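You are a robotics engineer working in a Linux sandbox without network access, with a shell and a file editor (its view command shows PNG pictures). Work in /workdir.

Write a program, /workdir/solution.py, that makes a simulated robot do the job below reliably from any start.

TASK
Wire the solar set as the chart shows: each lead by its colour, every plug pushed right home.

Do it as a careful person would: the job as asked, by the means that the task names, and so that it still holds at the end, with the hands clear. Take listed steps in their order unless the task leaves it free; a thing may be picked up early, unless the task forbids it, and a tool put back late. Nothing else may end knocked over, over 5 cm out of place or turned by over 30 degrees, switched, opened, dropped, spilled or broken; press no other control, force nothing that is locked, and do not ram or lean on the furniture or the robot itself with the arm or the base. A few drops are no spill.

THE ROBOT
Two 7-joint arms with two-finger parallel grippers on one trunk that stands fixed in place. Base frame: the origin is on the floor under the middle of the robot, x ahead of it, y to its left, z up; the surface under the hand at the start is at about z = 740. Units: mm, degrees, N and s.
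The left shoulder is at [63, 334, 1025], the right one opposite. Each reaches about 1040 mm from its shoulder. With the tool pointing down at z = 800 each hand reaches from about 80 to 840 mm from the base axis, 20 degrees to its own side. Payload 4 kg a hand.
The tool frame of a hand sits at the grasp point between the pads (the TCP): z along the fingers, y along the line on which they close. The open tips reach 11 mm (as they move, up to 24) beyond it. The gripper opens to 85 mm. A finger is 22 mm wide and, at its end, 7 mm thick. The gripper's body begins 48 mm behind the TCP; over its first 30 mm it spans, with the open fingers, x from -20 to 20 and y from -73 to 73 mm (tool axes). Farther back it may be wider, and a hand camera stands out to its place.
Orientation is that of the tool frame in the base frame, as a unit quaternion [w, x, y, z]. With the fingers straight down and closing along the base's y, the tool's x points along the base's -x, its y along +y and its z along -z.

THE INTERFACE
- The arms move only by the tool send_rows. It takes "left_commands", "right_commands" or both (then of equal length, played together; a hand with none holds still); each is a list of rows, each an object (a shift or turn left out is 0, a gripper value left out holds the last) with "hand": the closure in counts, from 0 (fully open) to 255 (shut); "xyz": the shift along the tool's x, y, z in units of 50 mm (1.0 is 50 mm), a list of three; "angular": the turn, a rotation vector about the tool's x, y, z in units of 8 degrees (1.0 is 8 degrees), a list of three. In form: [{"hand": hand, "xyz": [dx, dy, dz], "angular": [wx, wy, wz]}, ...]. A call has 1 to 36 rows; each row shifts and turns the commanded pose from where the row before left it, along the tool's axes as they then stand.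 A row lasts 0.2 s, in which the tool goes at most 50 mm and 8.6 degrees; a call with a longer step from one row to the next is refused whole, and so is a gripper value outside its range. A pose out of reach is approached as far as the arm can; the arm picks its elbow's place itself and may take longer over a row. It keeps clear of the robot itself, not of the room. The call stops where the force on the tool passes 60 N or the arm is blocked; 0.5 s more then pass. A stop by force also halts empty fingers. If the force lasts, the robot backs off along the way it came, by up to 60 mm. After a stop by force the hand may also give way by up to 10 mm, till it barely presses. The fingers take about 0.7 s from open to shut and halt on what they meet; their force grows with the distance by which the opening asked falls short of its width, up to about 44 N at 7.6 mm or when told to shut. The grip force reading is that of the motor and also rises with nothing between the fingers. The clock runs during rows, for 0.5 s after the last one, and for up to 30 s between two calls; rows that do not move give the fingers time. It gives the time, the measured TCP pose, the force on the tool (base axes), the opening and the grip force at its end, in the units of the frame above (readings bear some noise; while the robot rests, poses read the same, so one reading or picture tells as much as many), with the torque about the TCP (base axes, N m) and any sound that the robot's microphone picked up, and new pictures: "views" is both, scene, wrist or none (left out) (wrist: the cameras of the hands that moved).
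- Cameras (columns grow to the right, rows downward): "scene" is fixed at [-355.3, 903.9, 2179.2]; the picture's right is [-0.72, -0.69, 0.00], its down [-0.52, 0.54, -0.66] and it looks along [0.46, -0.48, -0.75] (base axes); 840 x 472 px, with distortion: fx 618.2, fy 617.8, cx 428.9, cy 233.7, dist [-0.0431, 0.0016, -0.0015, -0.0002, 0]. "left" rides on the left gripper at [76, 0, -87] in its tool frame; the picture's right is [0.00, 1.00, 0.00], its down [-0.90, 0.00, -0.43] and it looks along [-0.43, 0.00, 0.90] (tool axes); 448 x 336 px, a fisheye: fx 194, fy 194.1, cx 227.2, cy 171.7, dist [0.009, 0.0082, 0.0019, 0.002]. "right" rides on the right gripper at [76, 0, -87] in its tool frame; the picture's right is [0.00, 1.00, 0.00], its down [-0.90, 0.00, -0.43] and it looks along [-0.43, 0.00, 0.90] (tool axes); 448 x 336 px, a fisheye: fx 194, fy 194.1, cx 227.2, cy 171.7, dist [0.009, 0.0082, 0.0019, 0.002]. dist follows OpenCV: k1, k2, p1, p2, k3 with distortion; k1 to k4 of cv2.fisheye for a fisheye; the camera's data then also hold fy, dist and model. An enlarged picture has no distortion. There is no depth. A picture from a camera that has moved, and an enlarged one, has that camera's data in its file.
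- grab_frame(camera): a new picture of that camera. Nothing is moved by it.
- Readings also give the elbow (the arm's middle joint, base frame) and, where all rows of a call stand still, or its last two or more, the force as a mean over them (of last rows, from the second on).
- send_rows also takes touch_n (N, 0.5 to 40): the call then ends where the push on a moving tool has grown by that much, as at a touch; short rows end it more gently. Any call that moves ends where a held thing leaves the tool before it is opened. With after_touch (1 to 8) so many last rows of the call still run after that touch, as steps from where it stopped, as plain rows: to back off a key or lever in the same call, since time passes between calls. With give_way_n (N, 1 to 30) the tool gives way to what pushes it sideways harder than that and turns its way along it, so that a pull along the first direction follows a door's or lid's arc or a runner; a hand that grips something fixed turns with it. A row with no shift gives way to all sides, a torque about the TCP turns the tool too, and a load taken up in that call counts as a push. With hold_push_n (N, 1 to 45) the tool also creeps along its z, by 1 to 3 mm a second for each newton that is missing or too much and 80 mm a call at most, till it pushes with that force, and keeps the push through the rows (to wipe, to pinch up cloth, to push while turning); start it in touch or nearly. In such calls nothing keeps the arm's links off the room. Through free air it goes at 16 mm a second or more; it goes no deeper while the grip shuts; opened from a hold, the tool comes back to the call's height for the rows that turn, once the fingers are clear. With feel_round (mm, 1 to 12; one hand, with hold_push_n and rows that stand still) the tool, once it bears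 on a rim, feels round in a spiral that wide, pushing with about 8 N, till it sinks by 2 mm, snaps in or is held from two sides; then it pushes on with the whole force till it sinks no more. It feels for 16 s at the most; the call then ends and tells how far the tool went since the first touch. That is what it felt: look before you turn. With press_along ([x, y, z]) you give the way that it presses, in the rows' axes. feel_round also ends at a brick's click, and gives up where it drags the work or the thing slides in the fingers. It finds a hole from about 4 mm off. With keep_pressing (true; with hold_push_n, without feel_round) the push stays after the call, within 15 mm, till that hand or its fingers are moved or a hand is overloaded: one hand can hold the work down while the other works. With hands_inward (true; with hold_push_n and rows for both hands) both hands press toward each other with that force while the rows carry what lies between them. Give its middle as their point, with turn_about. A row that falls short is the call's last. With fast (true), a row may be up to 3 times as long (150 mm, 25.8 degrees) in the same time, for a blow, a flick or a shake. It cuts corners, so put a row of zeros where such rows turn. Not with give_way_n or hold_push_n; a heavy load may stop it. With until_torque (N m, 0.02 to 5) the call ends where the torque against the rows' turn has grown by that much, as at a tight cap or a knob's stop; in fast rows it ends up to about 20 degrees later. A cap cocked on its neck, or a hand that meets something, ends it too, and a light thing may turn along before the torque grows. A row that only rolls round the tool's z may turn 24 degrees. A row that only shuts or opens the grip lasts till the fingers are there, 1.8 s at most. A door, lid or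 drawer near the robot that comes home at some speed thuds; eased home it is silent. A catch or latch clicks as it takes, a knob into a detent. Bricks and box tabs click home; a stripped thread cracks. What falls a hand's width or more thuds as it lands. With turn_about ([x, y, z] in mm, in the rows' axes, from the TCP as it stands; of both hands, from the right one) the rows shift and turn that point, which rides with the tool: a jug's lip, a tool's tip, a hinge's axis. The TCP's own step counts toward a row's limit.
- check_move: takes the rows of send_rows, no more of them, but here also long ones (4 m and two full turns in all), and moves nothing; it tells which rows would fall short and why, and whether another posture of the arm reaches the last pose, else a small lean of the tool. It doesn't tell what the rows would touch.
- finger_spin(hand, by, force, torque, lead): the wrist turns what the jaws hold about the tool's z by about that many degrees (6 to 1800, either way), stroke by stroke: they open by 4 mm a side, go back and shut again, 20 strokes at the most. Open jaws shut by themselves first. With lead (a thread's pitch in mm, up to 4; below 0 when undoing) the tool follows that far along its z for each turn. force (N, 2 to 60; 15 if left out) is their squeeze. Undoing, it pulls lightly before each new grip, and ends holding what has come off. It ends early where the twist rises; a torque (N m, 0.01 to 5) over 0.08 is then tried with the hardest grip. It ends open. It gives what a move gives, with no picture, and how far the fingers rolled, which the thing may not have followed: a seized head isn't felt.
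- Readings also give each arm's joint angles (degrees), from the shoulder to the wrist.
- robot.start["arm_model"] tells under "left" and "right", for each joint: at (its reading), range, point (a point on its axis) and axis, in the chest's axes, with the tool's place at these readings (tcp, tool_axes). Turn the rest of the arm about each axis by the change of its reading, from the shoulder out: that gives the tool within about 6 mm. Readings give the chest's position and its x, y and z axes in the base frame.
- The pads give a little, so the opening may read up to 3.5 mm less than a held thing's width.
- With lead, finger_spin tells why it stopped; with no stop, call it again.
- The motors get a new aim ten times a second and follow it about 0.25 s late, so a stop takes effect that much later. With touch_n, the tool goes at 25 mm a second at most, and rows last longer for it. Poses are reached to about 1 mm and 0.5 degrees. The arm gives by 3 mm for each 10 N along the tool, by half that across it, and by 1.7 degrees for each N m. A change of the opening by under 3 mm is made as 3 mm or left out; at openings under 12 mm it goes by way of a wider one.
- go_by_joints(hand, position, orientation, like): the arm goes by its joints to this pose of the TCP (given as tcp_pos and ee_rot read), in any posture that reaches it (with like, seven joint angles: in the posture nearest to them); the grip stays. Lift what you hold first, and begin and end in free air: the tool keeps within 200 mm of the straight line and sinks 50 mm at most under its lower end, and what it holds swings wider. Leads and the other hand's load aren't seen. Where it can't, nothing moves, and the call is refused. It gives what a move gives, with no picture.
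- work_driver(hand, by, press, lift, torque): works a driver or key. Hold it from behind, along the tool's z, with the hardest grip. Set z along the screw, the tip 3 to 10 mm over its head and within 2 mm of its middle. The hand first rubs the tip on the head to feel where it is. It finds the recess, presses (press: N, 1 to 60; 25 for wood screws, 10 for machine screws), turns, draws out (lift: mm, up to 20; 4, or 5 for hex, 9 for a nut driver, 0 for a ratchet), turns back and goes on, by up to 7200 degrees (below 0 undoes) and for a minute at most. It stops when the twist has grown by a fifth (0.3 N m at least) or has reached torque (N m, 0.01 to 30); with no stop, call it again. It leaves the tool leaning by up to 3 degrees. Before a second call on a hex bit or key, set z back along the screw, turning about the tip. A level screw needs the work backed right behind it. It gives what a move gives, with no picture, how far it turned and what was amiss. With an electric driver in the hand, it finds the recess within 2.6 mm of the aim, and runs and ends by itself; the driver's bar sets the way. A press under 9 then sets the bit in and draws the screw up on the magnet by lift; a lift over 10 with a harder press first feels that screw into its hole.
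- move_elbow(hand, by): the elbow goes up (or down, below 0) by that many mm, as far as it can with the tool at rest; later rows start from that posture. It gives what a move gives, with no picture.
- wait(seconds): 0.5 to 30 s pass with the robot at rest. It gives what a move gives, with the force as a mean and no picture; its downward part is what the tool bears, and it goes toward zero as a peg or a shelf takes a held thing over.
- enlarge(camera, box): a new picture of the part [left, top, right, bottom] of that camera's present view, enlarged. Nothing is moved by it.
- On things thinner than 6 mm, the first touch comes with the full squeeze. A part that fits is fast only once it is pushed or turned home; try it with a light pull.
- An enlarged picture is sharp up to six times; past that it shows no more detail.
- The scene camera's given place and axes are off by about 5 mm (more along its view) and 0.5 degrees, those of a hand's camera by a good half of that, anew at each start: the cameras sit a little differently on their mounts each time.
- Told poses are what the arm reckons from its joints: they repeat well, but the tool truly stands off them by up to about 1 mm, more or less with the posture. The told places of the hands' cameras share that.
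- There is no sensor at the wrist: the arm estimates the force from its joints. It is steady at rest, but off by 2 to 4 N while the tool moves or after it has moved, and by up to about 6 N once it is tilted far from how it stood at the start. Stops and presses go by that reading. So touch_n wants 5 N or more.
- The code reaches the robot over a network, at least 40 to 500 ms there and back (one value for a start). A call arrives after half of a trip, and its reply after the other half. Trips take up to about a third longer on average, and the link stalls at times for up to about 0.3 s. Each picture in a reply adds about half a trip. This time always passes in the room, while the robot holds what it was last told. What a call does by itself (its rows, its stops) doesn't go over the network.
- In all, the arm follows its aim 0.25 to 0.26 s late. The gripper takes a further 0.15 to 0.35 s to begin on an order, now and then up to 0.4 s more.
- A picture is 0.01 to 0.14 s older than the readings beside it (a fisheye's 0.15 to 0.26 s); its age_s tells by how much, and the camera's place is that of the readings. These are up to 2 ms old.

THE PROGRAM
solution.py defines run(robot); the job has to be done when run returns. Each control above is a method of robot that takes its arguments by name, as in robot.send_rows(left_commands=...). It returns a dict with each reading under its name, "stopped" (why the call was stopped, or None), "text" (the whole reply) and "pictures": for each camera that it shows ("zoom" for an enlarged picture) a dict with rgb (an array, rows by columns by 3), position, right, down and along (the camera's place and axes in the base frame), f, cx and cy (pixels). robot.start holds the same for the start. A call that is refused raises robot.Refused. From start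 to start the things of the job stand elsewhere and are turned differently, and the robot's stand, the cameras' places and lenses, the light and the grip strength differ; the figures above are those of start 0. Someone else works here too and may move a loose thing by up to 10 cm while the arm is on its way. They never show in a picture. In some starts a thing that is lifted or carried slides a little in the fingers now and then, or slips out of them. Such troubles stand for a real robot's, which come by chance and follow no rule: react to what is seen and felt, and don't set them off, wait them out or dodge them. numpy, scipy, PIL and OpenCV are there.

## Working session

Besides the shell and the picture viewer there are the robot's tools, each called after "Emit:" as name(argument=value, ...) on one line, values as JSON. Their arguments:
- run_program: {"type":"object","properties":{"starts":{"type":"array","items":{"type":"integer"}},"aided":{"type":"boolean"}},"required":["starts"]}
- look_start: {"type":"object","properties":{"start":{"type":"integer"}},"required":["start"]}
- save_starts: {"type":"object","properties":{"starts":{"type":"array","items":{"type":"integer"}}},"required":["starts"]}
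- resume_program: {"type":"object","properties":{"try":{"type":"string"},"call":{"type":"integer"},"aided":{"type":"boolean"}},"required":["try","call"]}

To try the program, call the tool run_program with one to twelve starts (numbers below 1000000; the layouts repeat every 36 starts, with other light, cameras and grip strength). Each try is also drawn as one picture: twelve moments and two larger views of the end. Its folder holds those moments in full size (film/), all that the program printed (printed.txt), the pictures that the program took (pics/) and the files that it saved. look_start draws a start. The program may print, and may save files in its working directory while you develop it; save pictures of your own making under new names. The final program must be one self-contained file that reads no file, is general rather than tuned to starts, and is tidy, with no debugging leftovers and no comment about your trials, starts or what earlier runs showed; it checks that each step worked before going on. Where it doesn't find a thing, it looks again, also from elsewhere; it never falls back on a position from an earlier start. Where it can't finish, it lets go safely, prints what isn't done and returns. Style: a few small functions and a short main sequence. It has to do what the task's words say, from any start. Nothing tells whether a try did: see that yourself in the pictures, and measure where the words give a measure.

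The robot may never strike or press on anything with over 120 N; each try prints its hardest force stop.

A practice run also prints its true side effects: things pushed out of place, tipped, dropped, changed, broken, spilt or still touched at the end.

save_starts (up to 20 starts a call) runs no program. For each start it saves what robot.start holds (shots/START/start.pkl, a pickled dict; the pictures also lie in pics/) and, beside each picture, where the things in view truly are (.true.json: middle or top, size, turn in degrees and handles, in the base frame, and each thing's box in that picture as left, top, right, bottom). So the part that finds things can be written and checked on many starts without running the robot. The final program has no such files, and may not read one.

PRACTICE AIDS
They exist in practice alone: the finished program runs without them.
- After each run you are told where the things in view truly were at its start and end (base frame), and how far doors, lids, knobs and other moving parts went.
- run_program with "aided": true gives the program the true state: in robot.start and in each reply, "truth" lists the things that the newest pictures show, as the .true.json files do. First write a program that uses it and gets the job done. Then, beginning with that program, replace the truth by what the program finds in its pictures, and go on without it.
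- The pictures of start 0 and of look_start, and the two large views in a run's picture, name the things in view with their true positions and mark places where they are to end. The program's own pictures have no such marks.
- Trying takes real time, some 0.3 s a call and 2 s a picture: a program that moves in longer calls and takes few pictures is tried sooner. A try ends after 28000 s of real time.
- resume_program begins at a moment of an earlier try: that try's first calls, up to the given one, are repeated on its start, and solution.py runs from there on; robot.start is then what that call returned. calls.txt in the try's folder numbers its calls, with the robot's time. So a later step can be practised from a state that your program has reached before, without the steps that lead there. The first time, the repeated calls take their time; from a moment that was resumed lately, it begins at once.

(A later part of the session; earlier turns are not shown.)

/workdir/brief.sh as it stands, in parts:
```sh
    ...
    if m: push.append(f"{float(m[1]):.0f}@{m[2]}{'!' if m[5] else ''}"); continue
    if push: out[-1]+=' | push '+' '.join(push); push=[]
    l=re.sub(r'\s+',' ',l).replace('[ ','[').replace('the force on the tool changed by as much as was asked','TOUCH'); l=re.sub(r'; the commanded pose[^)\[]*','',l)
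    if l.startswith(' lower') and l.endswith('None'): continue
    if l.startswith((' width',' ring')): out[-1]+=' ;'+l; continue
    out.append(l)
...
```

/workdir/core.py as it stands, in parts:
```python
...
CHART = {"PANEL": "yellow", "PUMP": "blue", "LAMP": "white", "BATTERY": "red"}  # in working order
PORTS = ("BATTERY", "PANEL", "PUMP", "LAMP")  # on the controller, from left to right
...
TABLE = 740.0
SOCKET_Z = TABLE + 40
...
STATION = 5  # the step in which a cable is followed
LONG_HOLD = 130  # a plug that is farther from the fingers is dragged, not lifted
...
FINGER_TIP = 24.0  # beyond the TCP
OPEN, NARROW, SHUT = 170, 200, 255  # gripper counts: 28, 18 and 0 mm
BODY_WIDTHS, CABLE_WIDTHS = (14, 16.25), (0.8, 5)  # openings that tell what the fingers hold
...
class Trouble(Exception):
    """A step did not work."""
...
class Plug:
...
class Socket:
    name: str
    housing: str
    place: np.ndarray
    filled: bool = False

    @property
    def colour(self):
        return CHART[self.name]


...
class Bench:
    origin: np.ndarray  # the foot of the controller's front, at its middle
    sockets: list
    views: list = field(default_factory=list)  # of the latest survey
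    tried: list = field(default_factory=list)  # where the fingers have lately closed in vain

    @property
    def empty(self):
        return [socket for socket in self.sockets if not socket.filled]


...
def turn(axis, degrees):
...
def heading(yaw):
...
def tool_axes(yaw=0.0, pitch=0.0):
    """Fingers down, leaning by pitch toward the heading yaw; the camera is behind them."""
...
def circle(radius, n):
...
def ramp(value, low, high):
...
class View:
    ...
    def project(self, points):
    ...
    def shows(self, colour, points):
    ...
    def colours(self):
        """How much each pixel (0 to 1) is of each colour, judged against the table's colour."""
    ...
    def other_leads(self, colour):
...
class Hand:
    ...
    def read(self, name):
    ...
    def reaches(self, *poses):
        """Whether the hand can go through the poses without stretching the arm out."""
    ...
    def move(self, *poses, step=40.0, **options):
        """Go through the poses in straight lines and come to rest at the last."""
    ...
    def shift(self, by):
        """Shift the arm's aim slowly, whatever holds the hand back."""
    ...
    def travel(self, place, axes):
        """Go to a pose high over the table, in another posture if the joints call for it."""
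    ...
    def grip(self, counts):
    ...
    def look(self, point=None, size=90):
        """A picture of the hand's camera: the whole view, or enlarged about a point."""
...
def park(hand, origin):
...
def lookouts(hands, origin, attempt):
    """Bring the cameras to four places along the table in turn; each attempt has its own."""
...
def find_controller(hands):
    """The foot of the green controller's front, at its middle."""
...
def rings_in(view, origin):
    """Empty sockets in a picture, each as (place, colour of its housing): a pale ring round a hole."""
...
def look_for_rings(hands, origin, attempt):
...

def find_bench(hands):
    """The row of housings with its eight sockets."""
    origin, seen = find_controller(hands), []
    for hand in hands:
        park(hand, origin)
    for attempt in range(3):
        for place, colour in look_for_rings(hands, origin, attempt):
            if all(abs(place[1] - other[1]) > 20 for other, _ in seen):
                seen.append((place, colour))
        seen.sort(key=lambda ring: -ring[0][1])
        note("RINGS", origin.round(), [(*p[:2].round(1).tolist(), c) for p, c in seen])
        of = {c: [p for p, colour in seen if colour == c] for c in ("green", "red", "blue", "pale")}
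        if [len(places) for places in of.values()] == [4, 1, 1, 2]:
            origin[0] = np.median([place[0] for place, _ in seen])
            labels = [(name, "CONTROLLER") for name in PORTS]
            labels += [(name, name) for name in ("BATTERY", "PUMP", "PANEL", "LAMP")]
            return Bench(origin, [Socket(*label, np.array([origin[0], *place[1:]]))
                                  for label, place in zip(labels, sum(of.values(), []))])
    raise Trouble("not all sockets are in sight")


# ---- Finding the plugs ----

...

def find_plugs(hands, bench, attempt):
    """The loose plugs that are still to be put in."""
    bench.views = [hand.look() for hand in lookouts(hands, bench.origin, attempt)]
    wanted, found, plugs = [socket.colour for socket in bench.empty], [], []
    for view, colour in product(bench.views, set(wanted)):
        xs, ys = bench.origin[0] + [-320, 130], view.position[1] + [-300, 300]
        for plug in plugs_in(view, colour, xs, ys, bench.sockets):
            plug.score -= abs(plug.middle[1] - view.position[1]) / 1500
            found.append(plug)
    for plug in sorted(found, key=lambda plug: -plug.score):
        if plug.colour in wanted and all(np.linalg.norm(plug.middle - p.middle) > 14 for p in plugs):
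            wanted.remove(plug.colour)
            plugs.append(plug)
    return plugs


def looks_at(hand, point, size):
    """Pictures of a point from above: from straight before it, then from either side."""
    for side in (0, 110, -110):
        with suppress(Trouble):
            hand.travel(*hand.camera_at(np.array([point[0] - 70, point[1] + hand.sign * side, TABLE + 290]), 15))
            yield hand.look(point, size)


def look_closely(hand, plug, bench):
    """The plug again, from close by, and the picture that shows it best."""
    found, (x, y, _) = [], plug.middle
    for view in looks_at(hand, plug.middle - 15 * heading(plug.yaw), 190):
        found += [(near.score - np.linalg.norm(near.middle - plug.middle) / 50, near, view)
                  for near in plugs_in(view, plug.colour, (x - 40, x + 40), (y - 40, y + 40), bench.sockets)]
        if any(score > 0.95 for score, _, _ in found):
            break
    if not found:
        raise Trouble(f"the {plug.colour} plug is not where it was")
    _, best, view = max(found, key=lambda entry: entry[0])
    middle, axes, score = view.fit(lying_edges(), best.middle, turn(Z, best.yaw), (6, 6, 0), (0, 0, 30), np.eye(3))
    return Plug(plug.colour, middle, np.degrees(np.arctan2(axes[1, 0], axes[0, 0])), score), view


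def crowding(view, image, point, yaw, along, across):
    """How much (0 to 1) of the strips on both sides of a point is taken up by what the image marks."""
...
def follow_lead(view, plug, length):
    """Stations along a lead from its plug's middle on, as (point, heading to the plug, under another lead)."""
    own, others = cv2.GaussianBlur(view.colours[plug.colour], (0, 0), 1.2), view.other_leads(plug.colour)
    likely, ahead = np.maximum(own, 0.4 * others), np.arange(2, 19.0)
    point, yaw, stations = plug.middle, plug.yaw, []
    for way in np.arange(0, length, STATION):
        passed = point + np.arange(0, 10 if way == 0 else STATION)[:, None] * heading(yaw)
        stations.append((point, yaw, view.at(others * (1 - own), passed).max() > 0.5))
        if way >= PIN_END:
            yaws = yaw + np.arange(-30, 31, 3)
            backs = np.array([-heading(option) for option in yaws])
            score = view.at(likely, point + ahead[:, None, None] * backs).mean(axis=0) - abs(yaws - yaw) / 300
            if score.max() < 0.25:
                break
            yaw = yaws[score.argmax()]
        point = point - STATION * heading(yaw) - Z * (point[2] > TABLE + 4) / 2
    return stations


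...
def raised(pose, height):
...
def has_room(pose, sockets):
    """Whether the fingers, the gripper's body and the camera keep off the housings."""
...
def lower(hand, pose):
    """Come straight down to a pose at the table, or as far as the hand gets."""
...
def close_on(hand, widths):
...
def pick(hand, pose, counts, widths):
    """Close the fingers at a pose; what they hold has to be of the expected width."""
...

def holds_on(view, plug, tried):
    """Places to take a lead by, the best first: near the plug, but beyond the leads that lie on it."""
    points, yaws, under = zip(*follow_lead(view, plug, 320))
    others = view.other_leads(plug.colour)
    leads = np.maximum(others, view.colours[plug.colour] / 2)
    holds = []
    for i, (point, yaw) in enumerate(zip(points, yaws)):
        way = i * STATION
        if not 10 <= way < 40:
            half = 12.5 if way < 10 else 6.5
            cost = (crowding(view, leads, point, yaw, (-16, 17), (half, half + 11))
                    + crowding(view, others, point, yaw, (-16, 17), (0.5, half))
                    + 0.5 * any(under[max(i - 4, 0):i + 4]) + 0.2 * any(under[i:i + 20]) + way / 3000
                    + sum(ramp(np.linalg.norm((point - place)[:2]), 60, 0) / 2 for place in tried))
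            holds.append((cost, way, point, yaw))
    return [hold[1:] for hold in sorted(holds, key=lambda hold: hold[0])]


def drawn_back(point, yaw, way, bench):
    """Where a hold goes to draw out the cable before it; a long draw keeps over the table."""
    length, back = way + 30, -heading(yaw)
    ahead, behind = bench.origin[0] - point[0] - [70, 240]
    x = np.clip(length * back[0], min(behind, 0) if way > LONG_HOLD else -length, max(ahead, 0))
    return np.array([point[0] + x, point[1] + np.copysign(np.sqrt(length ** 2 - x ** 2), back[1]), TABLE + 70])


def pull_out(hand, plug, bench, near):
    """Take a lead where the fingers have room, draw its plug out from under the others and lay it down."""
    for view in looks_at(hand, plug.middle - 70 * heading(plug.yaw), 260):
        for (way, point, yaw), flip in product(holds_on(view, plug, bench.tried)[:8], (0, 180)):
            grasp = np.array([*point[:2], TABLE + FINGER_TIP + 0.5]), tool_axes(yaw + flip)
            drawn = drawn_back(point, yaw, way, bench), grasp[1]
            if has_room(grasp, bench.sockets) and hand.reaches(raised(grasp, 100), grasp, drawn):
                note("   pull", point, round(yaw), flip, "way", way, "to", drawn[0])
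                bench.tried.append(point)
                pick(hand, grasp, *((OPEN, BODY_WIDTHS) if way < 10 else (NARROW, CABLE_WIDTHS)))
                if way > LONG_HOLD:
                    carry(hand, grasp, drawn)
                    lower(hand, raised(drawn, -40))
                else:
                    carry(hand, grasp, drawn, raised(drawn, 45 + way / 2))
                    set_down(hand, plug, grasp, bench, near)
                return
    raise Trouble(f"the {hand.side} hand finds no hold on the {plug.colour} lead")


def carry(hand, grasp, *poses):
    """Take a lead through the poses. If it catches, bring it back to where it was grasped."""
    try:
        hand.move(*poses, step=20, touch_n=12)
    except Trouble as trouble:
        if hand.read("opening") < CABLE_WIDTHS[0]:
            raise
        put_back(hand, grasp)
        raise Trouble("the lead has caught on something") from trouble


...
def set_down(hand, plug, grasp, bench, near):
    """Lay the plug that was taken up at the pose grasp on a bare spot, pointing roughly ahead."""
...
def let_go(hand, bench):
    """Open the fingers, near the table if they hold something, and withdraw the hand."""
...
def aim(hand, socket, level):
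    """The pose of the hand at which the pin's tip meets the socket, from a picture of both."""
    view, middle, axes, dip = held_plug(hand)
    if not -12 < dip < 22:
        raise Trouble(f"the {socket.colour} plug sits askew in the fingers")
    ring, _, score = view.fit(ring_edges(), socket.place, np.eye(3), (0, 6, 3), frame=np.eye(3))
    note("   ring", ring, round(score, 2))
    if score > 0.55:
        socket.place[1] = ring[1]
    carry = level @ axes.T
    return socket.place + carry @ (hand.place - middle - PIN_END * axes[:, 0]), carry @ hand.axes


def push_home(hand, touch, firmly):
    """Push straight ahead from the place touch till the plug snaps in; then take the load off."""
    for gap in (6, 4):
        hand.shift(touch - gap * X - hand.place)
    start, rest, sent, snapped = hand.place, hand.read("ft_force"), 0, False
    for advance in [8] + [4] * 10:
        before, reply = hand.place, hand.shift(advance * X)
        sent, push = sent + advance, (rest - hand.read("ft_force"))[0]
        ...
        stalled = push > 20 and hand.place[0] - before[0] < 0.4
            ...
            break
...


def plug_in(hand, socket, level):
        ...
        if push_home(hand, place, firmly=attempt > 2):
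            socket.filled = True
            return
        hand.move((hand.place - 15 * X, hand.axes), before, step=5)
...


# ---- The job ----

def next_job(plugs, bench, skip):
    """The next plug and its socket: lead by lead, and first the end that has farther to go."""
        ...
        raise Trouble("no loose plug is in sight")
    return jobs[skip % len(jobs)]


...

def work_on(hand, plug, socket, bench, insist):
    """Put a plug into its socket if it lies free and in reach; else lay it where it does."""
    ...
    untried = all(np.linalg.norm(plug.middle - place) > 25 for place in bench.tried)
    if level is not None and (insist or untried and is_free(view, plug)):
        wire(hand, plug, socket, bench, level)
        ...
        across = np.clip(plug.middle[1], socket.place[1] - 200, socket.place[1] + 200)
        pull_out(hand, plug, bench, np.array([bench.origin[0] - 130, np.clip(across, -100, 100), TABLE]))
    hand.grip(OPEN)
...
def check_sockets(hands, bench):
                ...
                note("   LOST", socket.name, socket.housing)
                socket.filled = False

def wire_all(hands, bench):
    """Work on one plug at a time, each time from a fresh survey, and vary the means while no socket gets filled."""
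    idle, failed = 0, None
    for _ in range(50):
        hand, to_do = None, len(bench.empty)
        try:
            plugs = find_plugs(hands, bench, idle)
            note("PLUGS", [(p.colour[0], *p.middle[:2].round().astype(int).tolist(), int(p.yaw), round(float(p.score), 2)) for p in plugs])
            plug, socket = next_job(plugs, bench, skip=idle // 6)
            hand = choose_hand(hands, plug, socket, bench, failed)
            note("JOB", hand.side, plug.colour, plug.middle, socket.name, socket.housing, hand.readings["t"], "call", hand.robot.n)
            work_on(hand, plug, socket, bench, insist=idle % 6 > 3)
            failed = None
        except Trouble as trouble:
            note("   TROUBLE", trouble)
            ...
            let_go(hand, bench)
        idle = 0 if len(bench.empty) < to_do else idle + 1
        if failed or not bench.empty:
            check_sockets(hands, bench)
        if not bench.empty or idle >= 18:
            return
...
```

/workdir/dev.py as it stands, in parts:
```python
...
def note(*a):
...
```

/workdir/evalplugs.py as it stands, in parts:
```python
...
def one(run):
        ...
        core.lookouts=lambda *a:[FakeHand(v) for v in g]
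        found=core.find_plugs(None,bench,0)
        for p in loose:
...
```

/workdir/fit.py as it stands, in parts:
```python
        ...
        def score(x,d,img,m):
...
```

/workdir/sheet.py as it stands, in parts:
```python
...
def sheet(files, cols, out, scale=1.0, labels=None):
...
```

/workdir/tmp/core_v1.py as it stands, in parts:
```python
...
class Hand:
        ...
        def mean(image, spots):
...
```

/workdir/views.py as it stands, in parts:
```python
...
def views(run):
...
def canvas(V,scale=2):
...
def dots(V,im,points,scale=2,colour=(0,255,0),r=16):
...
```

View /workdir/tmp/a.png

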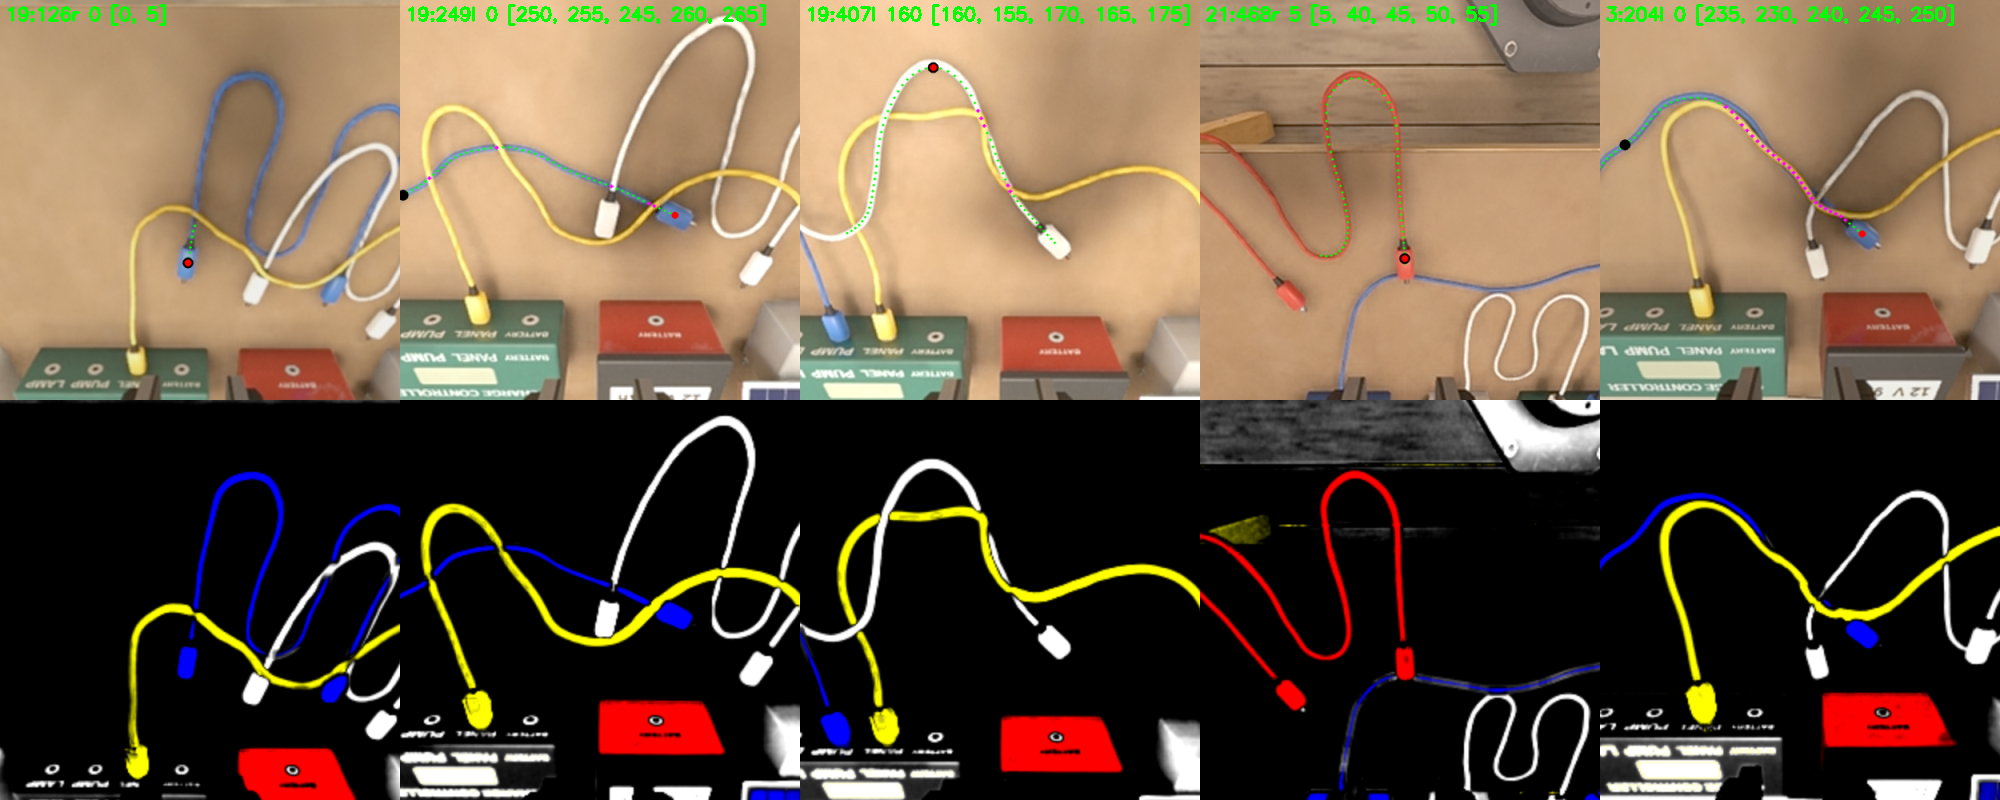

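```bash
cd /workdir && for s in 1 9 14 16 17 21; do echo "== $s"; ./brief.sh 020_start$s | grep -v '^\s*$' | grep -v '^ held' | sed 's/| true.*//' | grep -v 'level 0.0\|crowd 0.0 under \[\] 20 ; width 15' | sed 's/ 748\. *\]/]/; s/ 744\. *\]/]/; s/ call.*//' | tr '\n' '|' | sed 's/|JOB/\nJOB/g' | cut -c1-260; done; grep -h "held" runs/020*/log.txt | awk '{for(i=1;i<=NF;i++) if($i=="dip" && ($(i+1)>10 || $(i+1)<-10)) print}' | cut -c1-150
```

```text
== 1
JOB left yellow [554. -82.5] PANEL PANEL 54.4
JOB right yellow [476. -79.1] PANEL CONTROLLER 130.7
JOB right blue [566. -25.1] PUMP PUMP 200.4| crowd 0.093 under [] 6| pull [477.5 -7.5] -11 0 way 90 to [359.6 14.4 810. ] ; width 3.5| set down [524. -100.] -8
JOB right blue [524. -90.] PUMP PUMP 268.4
JOB right blue [556. -138.] PUMP CONTROLLER 340.4
JOB left white [530. 255.4] LAMP LAMP 405.6| close [528. 255.5] -12 0.66 level -0.26 | crowd 0.052 under [20, 25] 20| pull [479. 265.1] -9 0 way 50 to [400. 278.1 810. ] ; width 3.2| set down [504. -45.9] -12
JOB right white [506. -46.3] LAMP LAMP 474.3
JOB left white [484. 133.2] LAMP CONTROLLER 545.8
JOB right red [494. -296.6] BATTERY BATTERY 620.9
JOB right red [490. -227.2] BATTERY CONTROLLER 704.2| crowd 0.066 under [] 20| pull [470.9 -191.] -60 0 way 40 to [436.3 -130.1 810. ] ; width 2.7| set down [504. -70.] -30
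JOB right red [506. -72.8] BATTERY CONTROLLER 762.8|END 833.0 467 2096 {'send_rows': (216, 735), 'enlarge': (41, 68), 'check_move': (97, 51), 'grab_frame': (46, 65), 'go_by_joints': (39, 191), 'send_rows_touch': (28, 972)}|
== 9
JOB left yellow [586. -17.] PANEL PANEL 53.0
JOB left yellow [554. 23.2] PANEL CONTROLLER 128.5
JOB right blue [658. 148.] PUMP PUMP 196.2
JOB left blue [626. 178.1] PUMP CONTROLLER 274.8| crowd 0.101 under [] 20| pull [611.4 141.3] 65 0 way 40 to [581.4 78.1 810. ] ; width 2.3| set down [574. 30.] 30
JOB left blue [578. 31.3] PUMP CONTROLLER 334.2
JOB left white [642. 373.3] LAMP LAMP 401.9| crowd 0.001 under [40] 20| pull [566.6 405.7] -22 0 way 80 to [464.8 447.3 810. ] ; width 3.1| set down [554. 205.] -25
JOB left white [558. 206.8] LAMP LAMP 466.9
JOB left white [602. 310.9] LAMP CONTROLLER 543.6| crowd 0.0 under [25, 30] 20| pull [573.9 265.3] 56 0 way 55 to [526.6 194.7 810. ] ; width 2.7| set down [514. 100.] 30
JOB left white [516. 98.8] LAMP CONTROLLER 603.6
JOB left red [632. -153.5] BATTERY BATTERY 671.8| crowd 0.148 under [65, 70] 20| TROUBLE the left hand finds no hold on the red lead
JOB right red [632. -153.7] BATTERY BATTERY 729.0| close [630.1 -152.] 13 0.64 level 0.5 | crowd 0.141 under [65, 70] 20| pull [545.2 -192.] 19 0 way 95 to [426.9 -232.4 810. ] ; width 2.7| set down [554. 63.4] 13
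JOB left red [562. 34.4] BATTERY BATTERY 798.8| crowd 0.007 under [] 20 ; width 15.6
JOB right red [568. -155.8] BATTERY CONTROLLER 867.5| crowd 0.011 under [] 20 ; width 15.6|END 943.5 540 2445 {'send_rows': (236, 784), 'enlarge': (49, 74), 'check_move': (117, 62), 'grab_frame': (54, 81), 'go_by_joints': (49, 235), 'send_rows_touch': (33, 119
== 14
JOB left yellow [570.5 22.6] PANEL PANEL 68.1| crowd 0.083 under [] 20| pull [509.1 4.2] 14 0 way 65 to [417. -18.8 810. ] ; width 3.3| set down [602.5 -10.] 14
JOB left yellow [604.5 -14.2] PANEL PANEL 142.2
JOB left yellow [584.5 -31.] PANEL CONTROLLER 233.6
JOB right blue [648.5 50.9] PUMP PUMP 314.8| crowd 0.008 under [] 20 ; width 15.6
JOB left blue [602.5 136.7] PUMP CONTROLLER 405.1| crowd 0.0 under [45] 20| pull [567.1 75.9] 57 0 way 70 to [512.8 -8.1 810. ] ; width 3.3| set down [622.5 20.] 30
JOB left blue [622.5 14.] PUMP CONTROLLER 477.3
JOB left white [630.5 338.1] LAMP LAMP 552.8| crowd 0.0 under [65] 20| pull [540.3 333.4] 6 0 way 90 to [420.9 321. 810. ] ; width 3.3| set down [572.5 55.1] 3
JOB right white [570.5 61.2] LAMP LAMP 633.0
JOB left white [558.5 166.4] LAMP CONTROLLER 716.1| crowd 0.104 under [] 20| pull [525.7 142.2] 34 0 way 40 to [467.5 103.3 810. ] ; width 2.7| set down [542.5 70.] 30
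JOB left white [544.5 68.] LAMP CONTROLLER 784.2
JOB right red [646.5 -269.] BATTERY BATTERY 863.7| close [645.9 -269.2] -11 0.58 level 0.5 | crowd 0.098 under [85, 90] 20| pull [533.7 -244.9] -5 0 way 115 to [389.3 -231.6 810. ] ; width 2.4| set down [582.5 43.6] -11
JOB left red [580.5 40.8] BATTERY BATTERY 948.6
JOB right red [552.5 -255.1] BATTERY CONTROLLER 1028.2| crowd 0.045 under [] 20| pull [531.5 -219.5] -63 0 way 40 to [499.2 -157.4 810. ] ; width 2.7| set down [512.5 -77.4] -30
JOB left red [510.5 -81.3] BATTERY CONTROLLER 1099.9|END 1184.2 567 2803 {'send_rows': (248, 928), 'enlarge': (46, 84), 'check_move': (126, 118), 'grab_frame': (58, 98), 'go_by_joints': (48, 239), 'send_rows_touch': (41, 1322)}|
== 16
JOB left yellow [561. 16.] PANEL PANEL 52.9
JOB left yellow [471. 43.2] PANEL CONTROLLER 129.3
JOB right blue [533. 133.5] PUMP PUMP 194.6| crowd 0.0 under [65, 70] 20| pull [431.2 149.6] -1 0 way 105 to [296.2 152.5 810. ] ; width 3.4| set down [475. -85.5] -22
JOB right blue [469. -102.5] PUMP PUMP 265.7
JOB left blue [501. 11.2] PUMP CONTROLLER 335.4
JOB left white [483. 315.1] LAMP LAMP 399.1| crowd 0.147 under [25, 30] 20| pull [433. 335.3] -20 0 way 55 to [353.3 364.7 810. ] ; width 2.7| set down [465. 44.3] -23
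JOB right white [469. 51.4] LAMP LAMP 467.1
JOB left white [503. 294.4] LAMP CONTROLLER 537.5| crowd 0.099 under [15, 20] 20| pull [473.7 260.] 50 0 way 45 to [425.4 202.6 810. ] ; width 2.7| set down [415. 100.] 30
JOB left white [421. 97.4] LAMP CONTROLLER 597.4
JOB left red [519. -215.8] BATTERY BATTERY 668.2| crowd 0.06 under [20, 25] 20| pull [462.2 -195.9] -22 0 way 60 to [378.8 -162.1 810. ] ; width 3.0| set down [475. 42.1] -19
JOB left red [475. 34.8] BATTERY BATTERY 736.5
JOB right red [457. -286.2] BATTERY CONTROLLER 805.0| crowd 0.063 under [] 20| pull [432.3 -225.8] -79 0 way 65 to [414.8 -132.4 810. ] ; width 3.0| set down [415. -80.9] -30
JOB left red [409. -90.] BATTERY CONTROLLER 865.5|END 938.7 529 2463 {'send_rows': (234, 813), 'enlarge': (44, 62), 'check_move': (115, 62), 'grab_frame': (54, 75), 'go_by_joints': (46, 231), 'send_rows_touch': (36, 1206)}|
== 17
JOB left yellow [550. -169.3] PANEL PANEL 69.8
JOB right yellow [470. -197.] PANEL CONTROLLER 163.0
JOB right blue [480. -15.4] PUMP PUMP 244.6| crowd 0.167 under [] 20| pull [421.2 -45.3] 28 0 way 65 to [337. -89.2 810. ] ; width 3.3| set down [474. -110.] 28
JOB right blue [476. -107.6] PUMP PUMP 319.1
JOB right blue [462. -21.8] PUMP CONTROLLER 408.2| crowd 0.137 under [10, 15] 20| pull [442.2 -53.4] 59 0 way 40 to [406.6 -113.7 810. ] ; width 2.4| set down [414. 10.6] 30
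JOB right blue [398. -35.9] PUMP CONTROLLER 483.3
JOB right white [494. 176.6] LAMP LAMP 569.2| crowd 0.0 under [25, 30] 20| pull [451.8 154.] 34 0 way 50 to [385.2 109.7 810. ] ; width 2.4| set down [444. -94.4] 30
JOB right white [444. -95.1] LAMP LAMP 649.3
JOB right white [402. 78.7] LAMP CONTROLLER 733.5
JOB right red [522. -388.6] BATTERY BATTERY 823.8| crowd 0.0 under [65] 20| pull [445.3 -342.7] -35 0 way 90 to [347.4 -273.2 810. ] ; width 3.3| set down [454. -100.] -29
JOB right red [452. -101.9] BATTERY BATTERY 904.2
JOB right red [420. -281.4] BATTERY CONTROLLER 992.1|END 1081.3 502 2536 {'send_rows': (230, 893), 'enlarge': (42, 82), 'check_move': (106, 107), 'grab_frame': (50, 90), 'go_by_joints': (42, 227), 'send_rows_touch': (32, 1125)}|
== 21
JOB left yellow [458. -24.] PANEL PANEL 63.2
JOB right yellow [470. -169.3] PANEL CONTROLLER 146.8| crowd 0.0 under [50, 55] 20| pull [415.8 -110.8] -42 0 way 80 to [334.2 -37.1 810. ] ; width 3.2| set down [424. -80.] -30
JOB right yellow [422. -82.5] PANEL CONTROLLER 214.8
JOB right blue [426. -40.8] PUMP PUMP 290.1| crowd 0.148 under [15, 20] 20| pull [395.5 -69.] 56 0 way 45 to [354. -131.5 810. ] ; width 2.7| set down [424. -130.] 30
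JOB right blue [424. -126.1] PUMP PUMP 355.6
JOB right blue [442. -22.8] PUMP CONTROLLER 436.1| crowd 0.0 under [30, 35] 20| pull [416.2 -75.7] 51 0 way 60 to [359.2 -145.3 810. ] ; width 3.2| set down [374. -22.1] 30
JOB right blue [374. -28.] PUMP CONTROLLER 505.6
JOB right white [464. 182.4] LAMP LAMP 582.9| crowd 0.0 under [55] 20| pull [385. 199.8] -11 0 way 80 to [276.9 220.1 810. ] ; width 3.2| set down [464. -144.2] -14
JOB right white [468. -134.4] LAMP LAMP 666.2
JOB right white [446. 167.7] LAMP CONTROLLER 741.7| crowd 0.07 under [15, 20, 25] 20| pull [423.4 129.6] 61 0 way 45 to [387. 64.1 810. ] ; width 2.7| set down [404. 58.3] 30
JOB right white [402. 57.] LAMP CONTROLLER 809.0
JOB right red [362. -356.4] BATTERY BATTERY 891.5| close [362.7 -359.8] 4 0.58 level False | pull [357.7 -360.1 747.5] 4 0 way 5 to [322.8 -362.6 810. ] ; width 15.6| set down [374. -60.] 4
JOB left red [372. -61.1] BATTERY BATTERY 963.7
JOB right red [362. -287.1] BATTERY CONTROLLER 1043.4|END 1127.0 575 2738 {'send_rows': (253, 894), 'enlarge': (46, 77), 'check_move': (130, 105), 'grab_frame': (58, 94), 'go_by_joints': (48, 247), 'send_rows_touch': (40, 1307)}|
```

```bash
cd /workdir && cp core.py tmp/core_v3.py && python - <<'E'
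s=open('core.py').read()
def between(a,b,new):
    global s
    i=s.index(a); j=s.index(b,i) if b else len(s)
    s=s[:i]+new+s[j:]
def rep(a,b):
    global s
    assert s.count(a)==1,a
    s=s.replace(a,b)
rep('''    filled: bool = False

    @property
    def colour(self):
        return CHART[self.name]
''','''    filled: tuple = None  # by which hand, in which pose

    @property
    def colour(self):
        return CHART[self.name]
''')
rep('''            socket.filled = True
''','''            socket.filled = hand, (hand.place, hand.axes)
''')
rep('socket.filled = False','socket.filled = None')
between('def find_bench(','# ---- Finding the plugs','''def find_bench(hands):
    """The row of housings with its eight sockets."""
    origin, seen = find_controller(hands), []
    labels = [(name, "CONTROLLER") for name in PORTS] + [(name, name) for name in ("BATTERY", "PUMP", "PANEL", "LAMP")]
    for hand in hands:
        park(hand, origin)
    for attempt in range(3):
        seen += look_for_rings(hands, origin, attempt)
        face, rows = np.median([place[0] for place, _ in seen] or origin[0]), {"green": [], "red": [], "blue": [], "pale": []}
        for (x, y, _), colour in seen:
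            if abs(x - face) < 7 and all(abs(y - other) > 20 for other in sum(rows.values(), [])):
                rows[colour].append(y)
        note("RINGS", origin.round(), [(float(face), float(y.round(1)), c) for c in rows for y in sorted(rows[c])[::-1]])
        if [len(row) for row in rows.values()] == [4, 1, 1, 2]:
            ys = [y for row in rows.values() for y in sorted(row, reverse=True)]
            sockets = [Socket(*label, np.array([face, y, SOCKET_Z])) for label, y in zip(labels, ys)]
            return Bench(np.array([face, *origin[1:]]), sockets)
    raise Trouble("not all sockets are in sight")


''')
between('def push_home(','# ---- The job','''def push_home(hand, enough):
    """Push straight ahead till the plug snaps in or stands firm against enough newtons; then ease off."""
    start, rest, sent, snapped = hand.place, hand.read("ft_force"), 0, False
    while sent < 48:
        before, reply = hand.place, hand.shift(4 * X)
        sent, push = sent + 4, (rest - hand.read("ft_force"))[0]
        note("      push", round(push, 1), hand.place - start, "snap" * ("snap" in reply["text"]), reply["stopped"] or "")
        stalled = push > enough and hand.place[0] - before[0] < 0.6
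        was_home, snapped = snapped, snapped or "snap" in reply["text"]
        if was_home or reply["stopped"] or push > 45 or (stalled and not snapped):
            break
    if not reply["stopped"]:
        hand.shift((hand.place[0] - start[0] - sent + 1) * X)
    note("      eased", rest - hand.read("ft_force"), hand.place - start)
    return snapped


def plug_in(hand, socket, level):
    """Push the plug in the fingers into the socket before it; after a miss, aim a little aside."""
    before = hand.place, hand.axes
    for attempt, (side, up) in enumerate(((0, 0), (0, 2), (0, -2), (0, 0), (2, 0), (-2, 0))):
        place, axes = aim(hand, socket, level)
        place = place + level @ [0, side, up]
        hand.move((place - 9 * X, axes), step=8)
        for gap in (6, 4):
            hand.shift(place - gap * X - hand.place)
        if push_home(hand, 20 if attempt < 3 else 45):
            socket.filled = hand, (hand.place, hand.axes)
            return
        hand.move((hand.place - 15 * X, hand.axes), before, step=5)
    raise Trouble(f"the {socket.colour} plug does not go in")


def press_again(socket, bench):
    """Take a seated plug once more and push it right home: a tug on its cable lets it creep out."""
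    hand, (place, axes) = socket.filled
    note("PRESS", hand.side, socket.name, socket.housing, hand.readings["t"], "call", hand.robot.n)
    try:
        hand.travel(np.array([bench.origin[0] - 150, place[1], TABLE + 260]), axes)
        hand.move((place - 3 * X - 60 * axes[:, 2], axes), (place - 3 * X - 25 * axes[:, 2], axes))
        hand.move((place - 3 * X, axes), step=5, touch_n=15)
        close_on(hand, (BODY_WIDTHS[0], 24))
        push_home(hand, 25)
    except Trouble as trouble:
        note("   TROUBLE", trouble)
        print(f"The {socket.colour} plug in the {socket.housing} could not be pressed again: {trouble}.")
    hand.grip(OPEN)
    let_go(hand, bench)


''')
rep('''        if failed or not bench.empty:
''','''        if not bench.empty:
            for socket in bench.sockets:
                press_again(socket, bench)
        if failed or not bench.empty:
''')
rep('if score.max() < 0.25:\n                break','if score.max() < 0.12:\n                return stations[:-3]')
between('def holds_on(','def drawn_back(','''def holds_on(view, plug, tried):
    """Places to take a lead by, the best first: near the plug, but beyond the leads that lie on it."""
    points, yaws, under = zip(*follow_lead(view, plug, 320))
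    others = view.other_leads(plug.colour)
    leads = np.maximum(others, view.colours[plug.colour] / 2)
    holds = []
    for i, (point, yaw) in enumerate(zip(points, yaws)):
        way = i * STATION
        if not 10 <= way < 40:
            half = 12.5 if way < 10 else 6.5
            cost = (crowding(view, leads, point, yaw, (-16, 17), (half, half + 11))
                    + crowding(view, others, point, yaw, (-16, 17), (0.5, half))
                    + 0.5 * any(under[max(i - 4, 0):i + 4]) + 0.3 * any(under[i:i + 20]) + way / 2000
                    + sum(ramp(np.linalg.norm((point - place)[:2]), 60, 0) / 2 for place in tried))
            holds.append((cost, way, point, yaw))
    holds.sort(key=lambda hold: hold[0])
    return [hold[1:] for hold in holds[:8] if hold[0] < holds[0][0] + 0.15]


''')
between('def pull_out(','def carry(','''def pull_out(hand, plug, view, bench, near):
    """Take a lead where the fingers have room, draw its plug out from under the others and lay it down."""
    view = next(looks_at(hand, follow_lead(view, plug, 100)[-1][0]), view)
    for (way, point, yaw), flip in product(holds_on(view, plug, bench.tried), (0, 180)):
        grasp = np.array([*point[:2], TABLE + FINGER_TIP + 0.5]), tool_axes(yaw + flip)
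        drawn = drawn_back(point, yaw, way, bench), grasp[1]
        if has_room(grasp, bench.sockets) and hand.reaches(raised(grasp, 100), grasp, drawn):
            note("   pull", point, round(yaw), flip, "way", way, "to", drawn[0])
            bench.tried.append(point)
            pick(hand, grasp, *((OPEN, BODY_WIDTHS) if way < 10 else (NARROW, CABLE_WIDTHS)))
            if way > LONG_HOLD:
                carry(hand, grasp, drawn)
                lower(hand, raised(drawn, -40))
            else:
                carry(hand, grasp, drawn, raised(drawn, 45 + way / 2))
                set_down(hand, plug, grasp, bench, near)
            return
    bench.tried.append(point)
    raise Trouble(f"the {hand.side} hand finds no hold on the {plug.colour} lead")


''')
rep('pull_out(hand, plug, bench, np.array','pull_out(hand, plug, view, bench, np.array')
rep('def looks_at(hand, point, size):','def looks_at(hand, point):')
rep('yield hand.look(point, size)','yield hand.look(point, 190)')
rep('15 * heading(plug.yaw), 190)','15 * heading(plug.yaw))')
open('core.py','w').write(s)
E
cat > tmp/t25.py <<'E'
import sys,glob,re
from views import *
from sheet import sheet
# trace lengths in all close views and pull views
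ims=[];ls=[];tot=0
for run in [r.split('/')[1] for p in sys.argv[1:] for r in sorted(glob.glob(f'runs/{p}*'))]:
    vs=views(run)
    for j in open(f'runs/{run}/log.txt').read().split('JOB')[1:]:
        c=re.search(r'close \[(.*?)\] (\S+)',j)
        if not c: continue
        n=int(re.search(r'call (\d+)',j)[1]); col=j.split()[1]; p=Plug(col,np.array(c[1].split(),float),float(c[2]),1)
        for v in [v for v in vs if n<v['n']<n+12 and v['who'] in('looks_at','look_down') and v['data']['f']>250]:
            V=view(v); st=follow_lead(V,p,320); tot+=1
            px=V.project(st[-1][0]); edge=min(px.min(),448-px.max())
            own=[V.shows(col,q+circle(3,6)@turn(Y,90).T).max() for q,_,_ in st[8:]]
            if (len(st)<64 and edge>55) or np.mean(np.array(own)<0.3)>0.15:
                im=canvas(V,1)
                for q,_,u in st: dots(V,im,[q],1,(255,0,255) if u else (0,255,0),30 if u else 16)
                ims.append(im); ls.append(f"{run[2]}/{run[9:]}:{v['n']} {len(st)*5}")
print(len(ims),'of',tot); sheet(ims[:24],min(6,len(ims)),'tmp/a.png',0.7,ls)
E
python tmp/t25.py 019 020
```

```text
24 of 326
```

View /workdir/tmp/a.png

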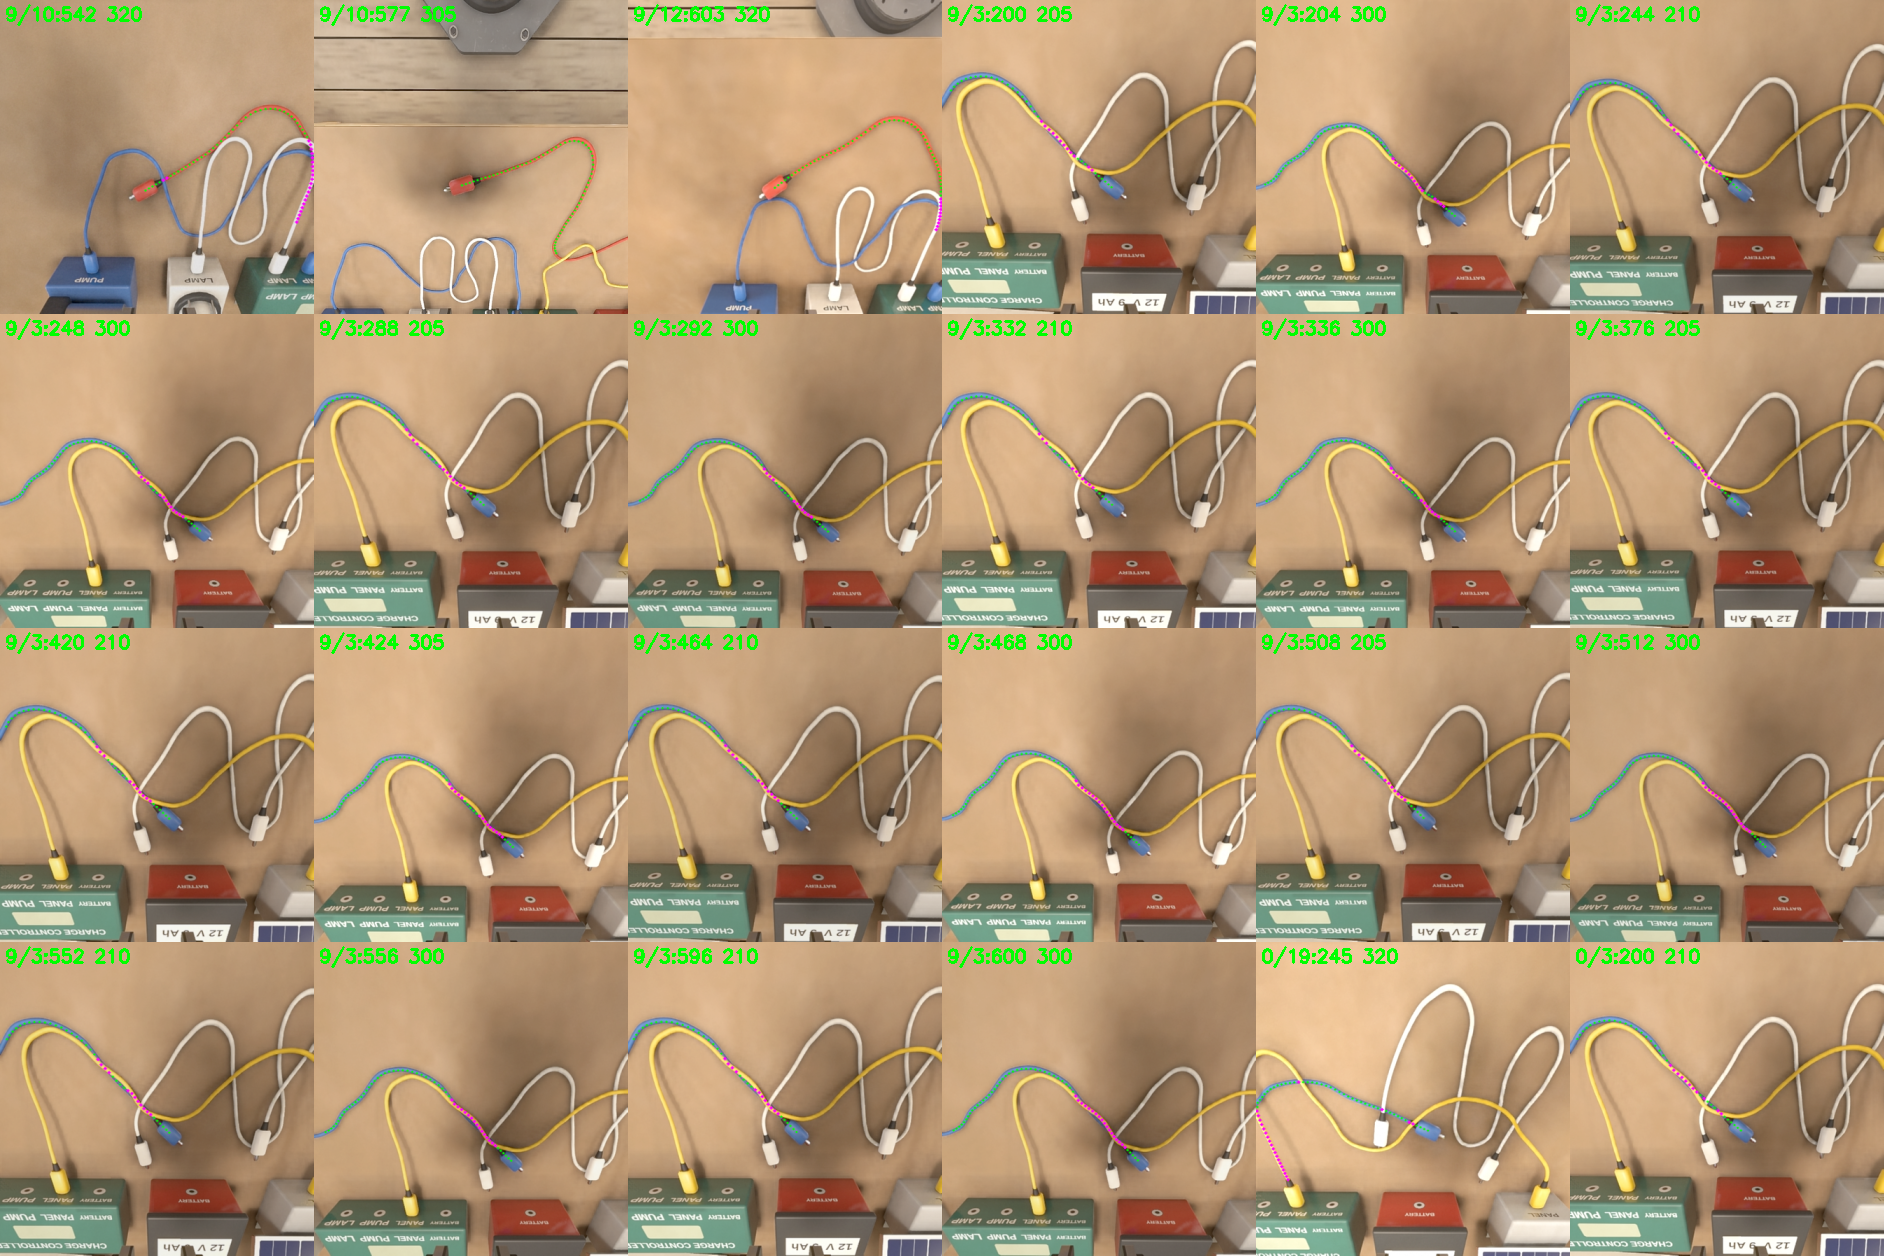

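```bash
cd /workdir && python - <<'E'
s=open('core.py').read()
def between(a,b,new):
    global s
    i=s.index(a); j=s.index(b,i) if b else len(s)
    s=s[:i]+new+s[j:]
def rep(a,b):
    global s
    assert s.count(a)==1,a
    s=s.replace(a,b)
rep('''closed in vain
''','''closed in vain
    idle: int = 0  # rounds since a socket was last filled; the means vary with it
''')
rep('def holds_on(view, plug, tried):','def holds_on(view, plug, bench):')
rep('/ 2 for place in tried))','/ 2 for place in bench.tried))')
rep('for hold in holds[:8] if hold[0] < holds[0][0] + 0.15]','for hold in holds if hold[0] < holds[0][0] + 0.15 * (1 + bench.idle // 2)]')
rep('holds_on(view, plug, bench.tried)','holds_on(view, plug, bench)')
rep('''    bench.tried.append(point)
    raise''','''    raise''')
rep('def find_plugs(hands, bench, attempt):','def find_plugs(hands, bench):')
rep('lookouts(hands, bench.origin, attempt)]','lookouts(hands, bench.origin, bench.idle)]')
rep('def next_job(plugs, bench, skip):','def next_job(plugs, bench):')
rep('jobs[skip % len(jobs)]','jobs[bench.idle // 6 % len(jobs)]')
rep('def work_on(hand, plug, socket, bench, insist):','def work_on(hand, plug, socket, bench):')
rep('(insist or untried','(bench.idle % 6 > 3 or untried')
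rep('''    idle, failed = 0, None
''','''    failed = None
''')
rep('find_plugs(hands, bench, idle)','find_plugs(hands, bench)')
rep('next_job(plugs, bench, skip=idle // 6)','next_job(plugs, bench)')
rep(', insist=idle % 6 > 3)',')')
rep('idle = 0 if len(bench.empty) < to_do else idle + 1','bench.idle = 0 if len(bench.empty) < to_do else bench.idle + 1')
rep('or idle >= 18','or bench.idle >= 18')
open('core.py','w').write(s)
for f in ('evalplugs.py',):
    t=open(f).read().replace('core.find_plugs(None,bench,0)','core.find_plugs(None,bench)'); open(f,'w').write(t)
t=open('brief.sh').read()
t=t.replace("if push: out[-1]+=","if push: out[-1]+=").replace("(' width',' ring')","(' width',' ring',' eased')")
open('brief.sh','w').write(t)
E
cat > tmp/t26.py <<'E'
# find_bench on logged pictures, ring scores
import sys,glob
from views import *
for run in [r.split('/')[1] for p in sys.argv[1:] for r in sorted(glob.glob(f'runs/{p}*'))]:
    l=[x for x in open(f'runs/{run}/log.txt') if x.startswith('RINGS')][0]
    origin=np.array(l[l.index('[')+1:l.index(']')].split(),float)
    vs=[v for v in views(run) if v['who']=='look_for_rings']; calls=[]
    core.find_controller=lambda h:origin; core.park=lambda *a:None
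    def lfr(h,o,a):
        calls.append(a)
        for v in vs[4*a:4*a+4]: yield from rings_in(view(v),o)
    core.look_for_rings=lfr
    b=core.find_bench([]); ys=np.array([s.place[1] for s in b.sockets]); yc=round(ys[:4].mean()/50)*50
    print(run,len(calls),(b.origin[0]-555+25)%50-25,ys-yc-[72,24,-24,-72,195,-335,360,-185])
E
python tmp/t26.py 019 020; cat core.py dev.py > solution.py; python -c "import solution"; sed -n '/^def wire_all/,$p' core.py
```

```text
019_start1 1 -0.5 [-0.4  0.1  0.1 -0.9  0.1 -1.1  0.2 -0.4]
019_start10 1 -1.0 [-0.7 -1.7 -0.7  0.4 -1.2 -0.2 -1.6 -0.6]
019_start11 1 -1.0 [ 2.8  3.3  3.8 -0.7  2.3 -0.6  2.3 -0.2]
019_start12 1 1.0 [-0.6 -0.1 -0.2 -0.7 -1.1 -0.7 -0.8 -0.2]
019_start13 1 -2.5 [-0.9 -0.9 -0.9 -2.4 -1.4 -0.9 -1.2 -1.9]
019_start3 1 -1.5 [-0.  -0.5 -0.   0.3 -0.5  0.8 -0.2  1.3]
019_start4 1 0.5 [ 1.   1.5  2.  -2.   1.5 -1.   0.9 -2. ]
019_start5 1 0.0 [ 0.6  0.1  1.1 -1.1  0.1 -0.5 -0.4  0.9]
019_start6 1 0.0 [ 0.4  0.9  0.9 -0.7 -0.1 -1.6  1.2 -0.7]
019_start7 1 0.5 [ 0.   0.   0.  -0.3  1.  -1.   0.2 -0.3]
019_start8 1 0.0 [-0.3 -0.3 -1.3  0.  -0.8 -0.4 -0.5  0. ]
019_start9 1 -0.5 [-1.4 -2.9 -3.4  0.4 -1.9 -0.5 -1.6  0.4]
020_start1 1 -0.5 [ 0.2  0.2 -1.3 -1.4  0.2 -1.4  0.3 -0.9]
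020_start14 1 -3.0 [ 0.6  0.1  1.1 -1.9 -1.4 -1.7 -0.1  0.1]
020_start15 1 -1.5 [ 1.2  1.2  2.7 -1.1 -0.8 -1.4  0.5 -0.6]
020_start16 1 0.0 [-2.9 -2.9 -3.4 -1.2 -2.9 -0.5 -2.2 -0.7]
020_start17 1 -1.0 [-0.6 -0.6 -0.6  0.6 -3.6  0.4 -2.8  0.6]
020_start18 1 0.0 [-0.5 -0.5  0.5  0.   0.  -1.  -0.7 -1. ]
020_start19 1 0.0 [ 0.2  0.2  0.2  0.9 -1.3  0.2 -0.6  0.9]
020_start20 1 -0.5 [ 0.2  0.2  0.2 -0.6 -0.3  0.2 -0.3  1.4]
020_start21 1 -1.0 [-0.5 -0.5 -1.   0.3 -0.5  0.2 -0.8  0.8]
020_start22 1 0.5 [ 2.1  2.1  2.6 -0.9  1.6 -0.4  2.4 -0.4]
020_start3 1 -1.0 [ 0.2  0.2 -0.3  0.8  0.2  1.4 -0.   1.3]
020_start9 1 -0.5 [-1.6 -1.6 -1.6  0.  -1.6 -1.5 -1.9  0. ]
def wire_all(hands, bench):
    """Work on one plug at a time, each time from a fresh survey, and vary the means while no socket gets filled."""
    failed = None
    for _ in range(50):
        hand, to_do = None, len(bench.empty)
        try:
            plugs = find_plugs(hands, bench)
            note("PLUGS", [(p.colour[0], *p.middle[:2].round().astype(int).tolist(), int(p.yaw), round(float(p.score), 2)) for p in plugs])
            plug, socket = next_job(plugs, bench)
            hand = choose_hand(hands, plug, socket, bench, failed)
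            note("JOB", hand.side, plug.colour, plug.middle, socket.name, socket.housing, hand.readings["t"], "call", hand.robot.n)
            work_on(hand, plug, socket, bench)
            failed = None
        except Trouble as trouble:
            note("   TROUBLE", trouble)
            failed = hand
        if hand:
            let_go(hand, bench)
        bench.idle = 0 if len(bench.empty) < to_do else bench.idle + 1
        if not bench.empty:
            for socket in bench.sockets:
                press_again(socket, bench)
        if failed or not bench.empty:
            check_sockets(hands, bench)
        if not bench.empty or bench.idle >= 18:
            return


def run(robot):
    readings, bench = dict(robot.start), None
    hands = [Hand(robot, side, readings) for side in ("left", "right")]
    try:
        for hand in hands:
            calibrate(hand)
        bench = find_bench(hands)
        wire_all(hands, bench)
    except (Trouble, robot.Refused) as trouble:
        note("   GAVE UP", trouble)
        print(f"Stopped: {trouble}.")
        for hand in hands:
            hand.grip(OPEN)
    if bench is None:
        print("Not done: no plug is in.")
    for socket in bench.empty if bench else []:
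        print(f"Not done: the {socket.colour} plug is not in the {socket.name} socket of the {socket.housing}.")
```

```bash
cd /workdir && sed -i 's/np.eye(3), (0, 6, 3), frame/np.eye(3), (0, 8, 3), frame/' core.py && cat core.py dev.py > solution.py && cp core.py tmp/core_v4.py
```

```text
(no output)
```

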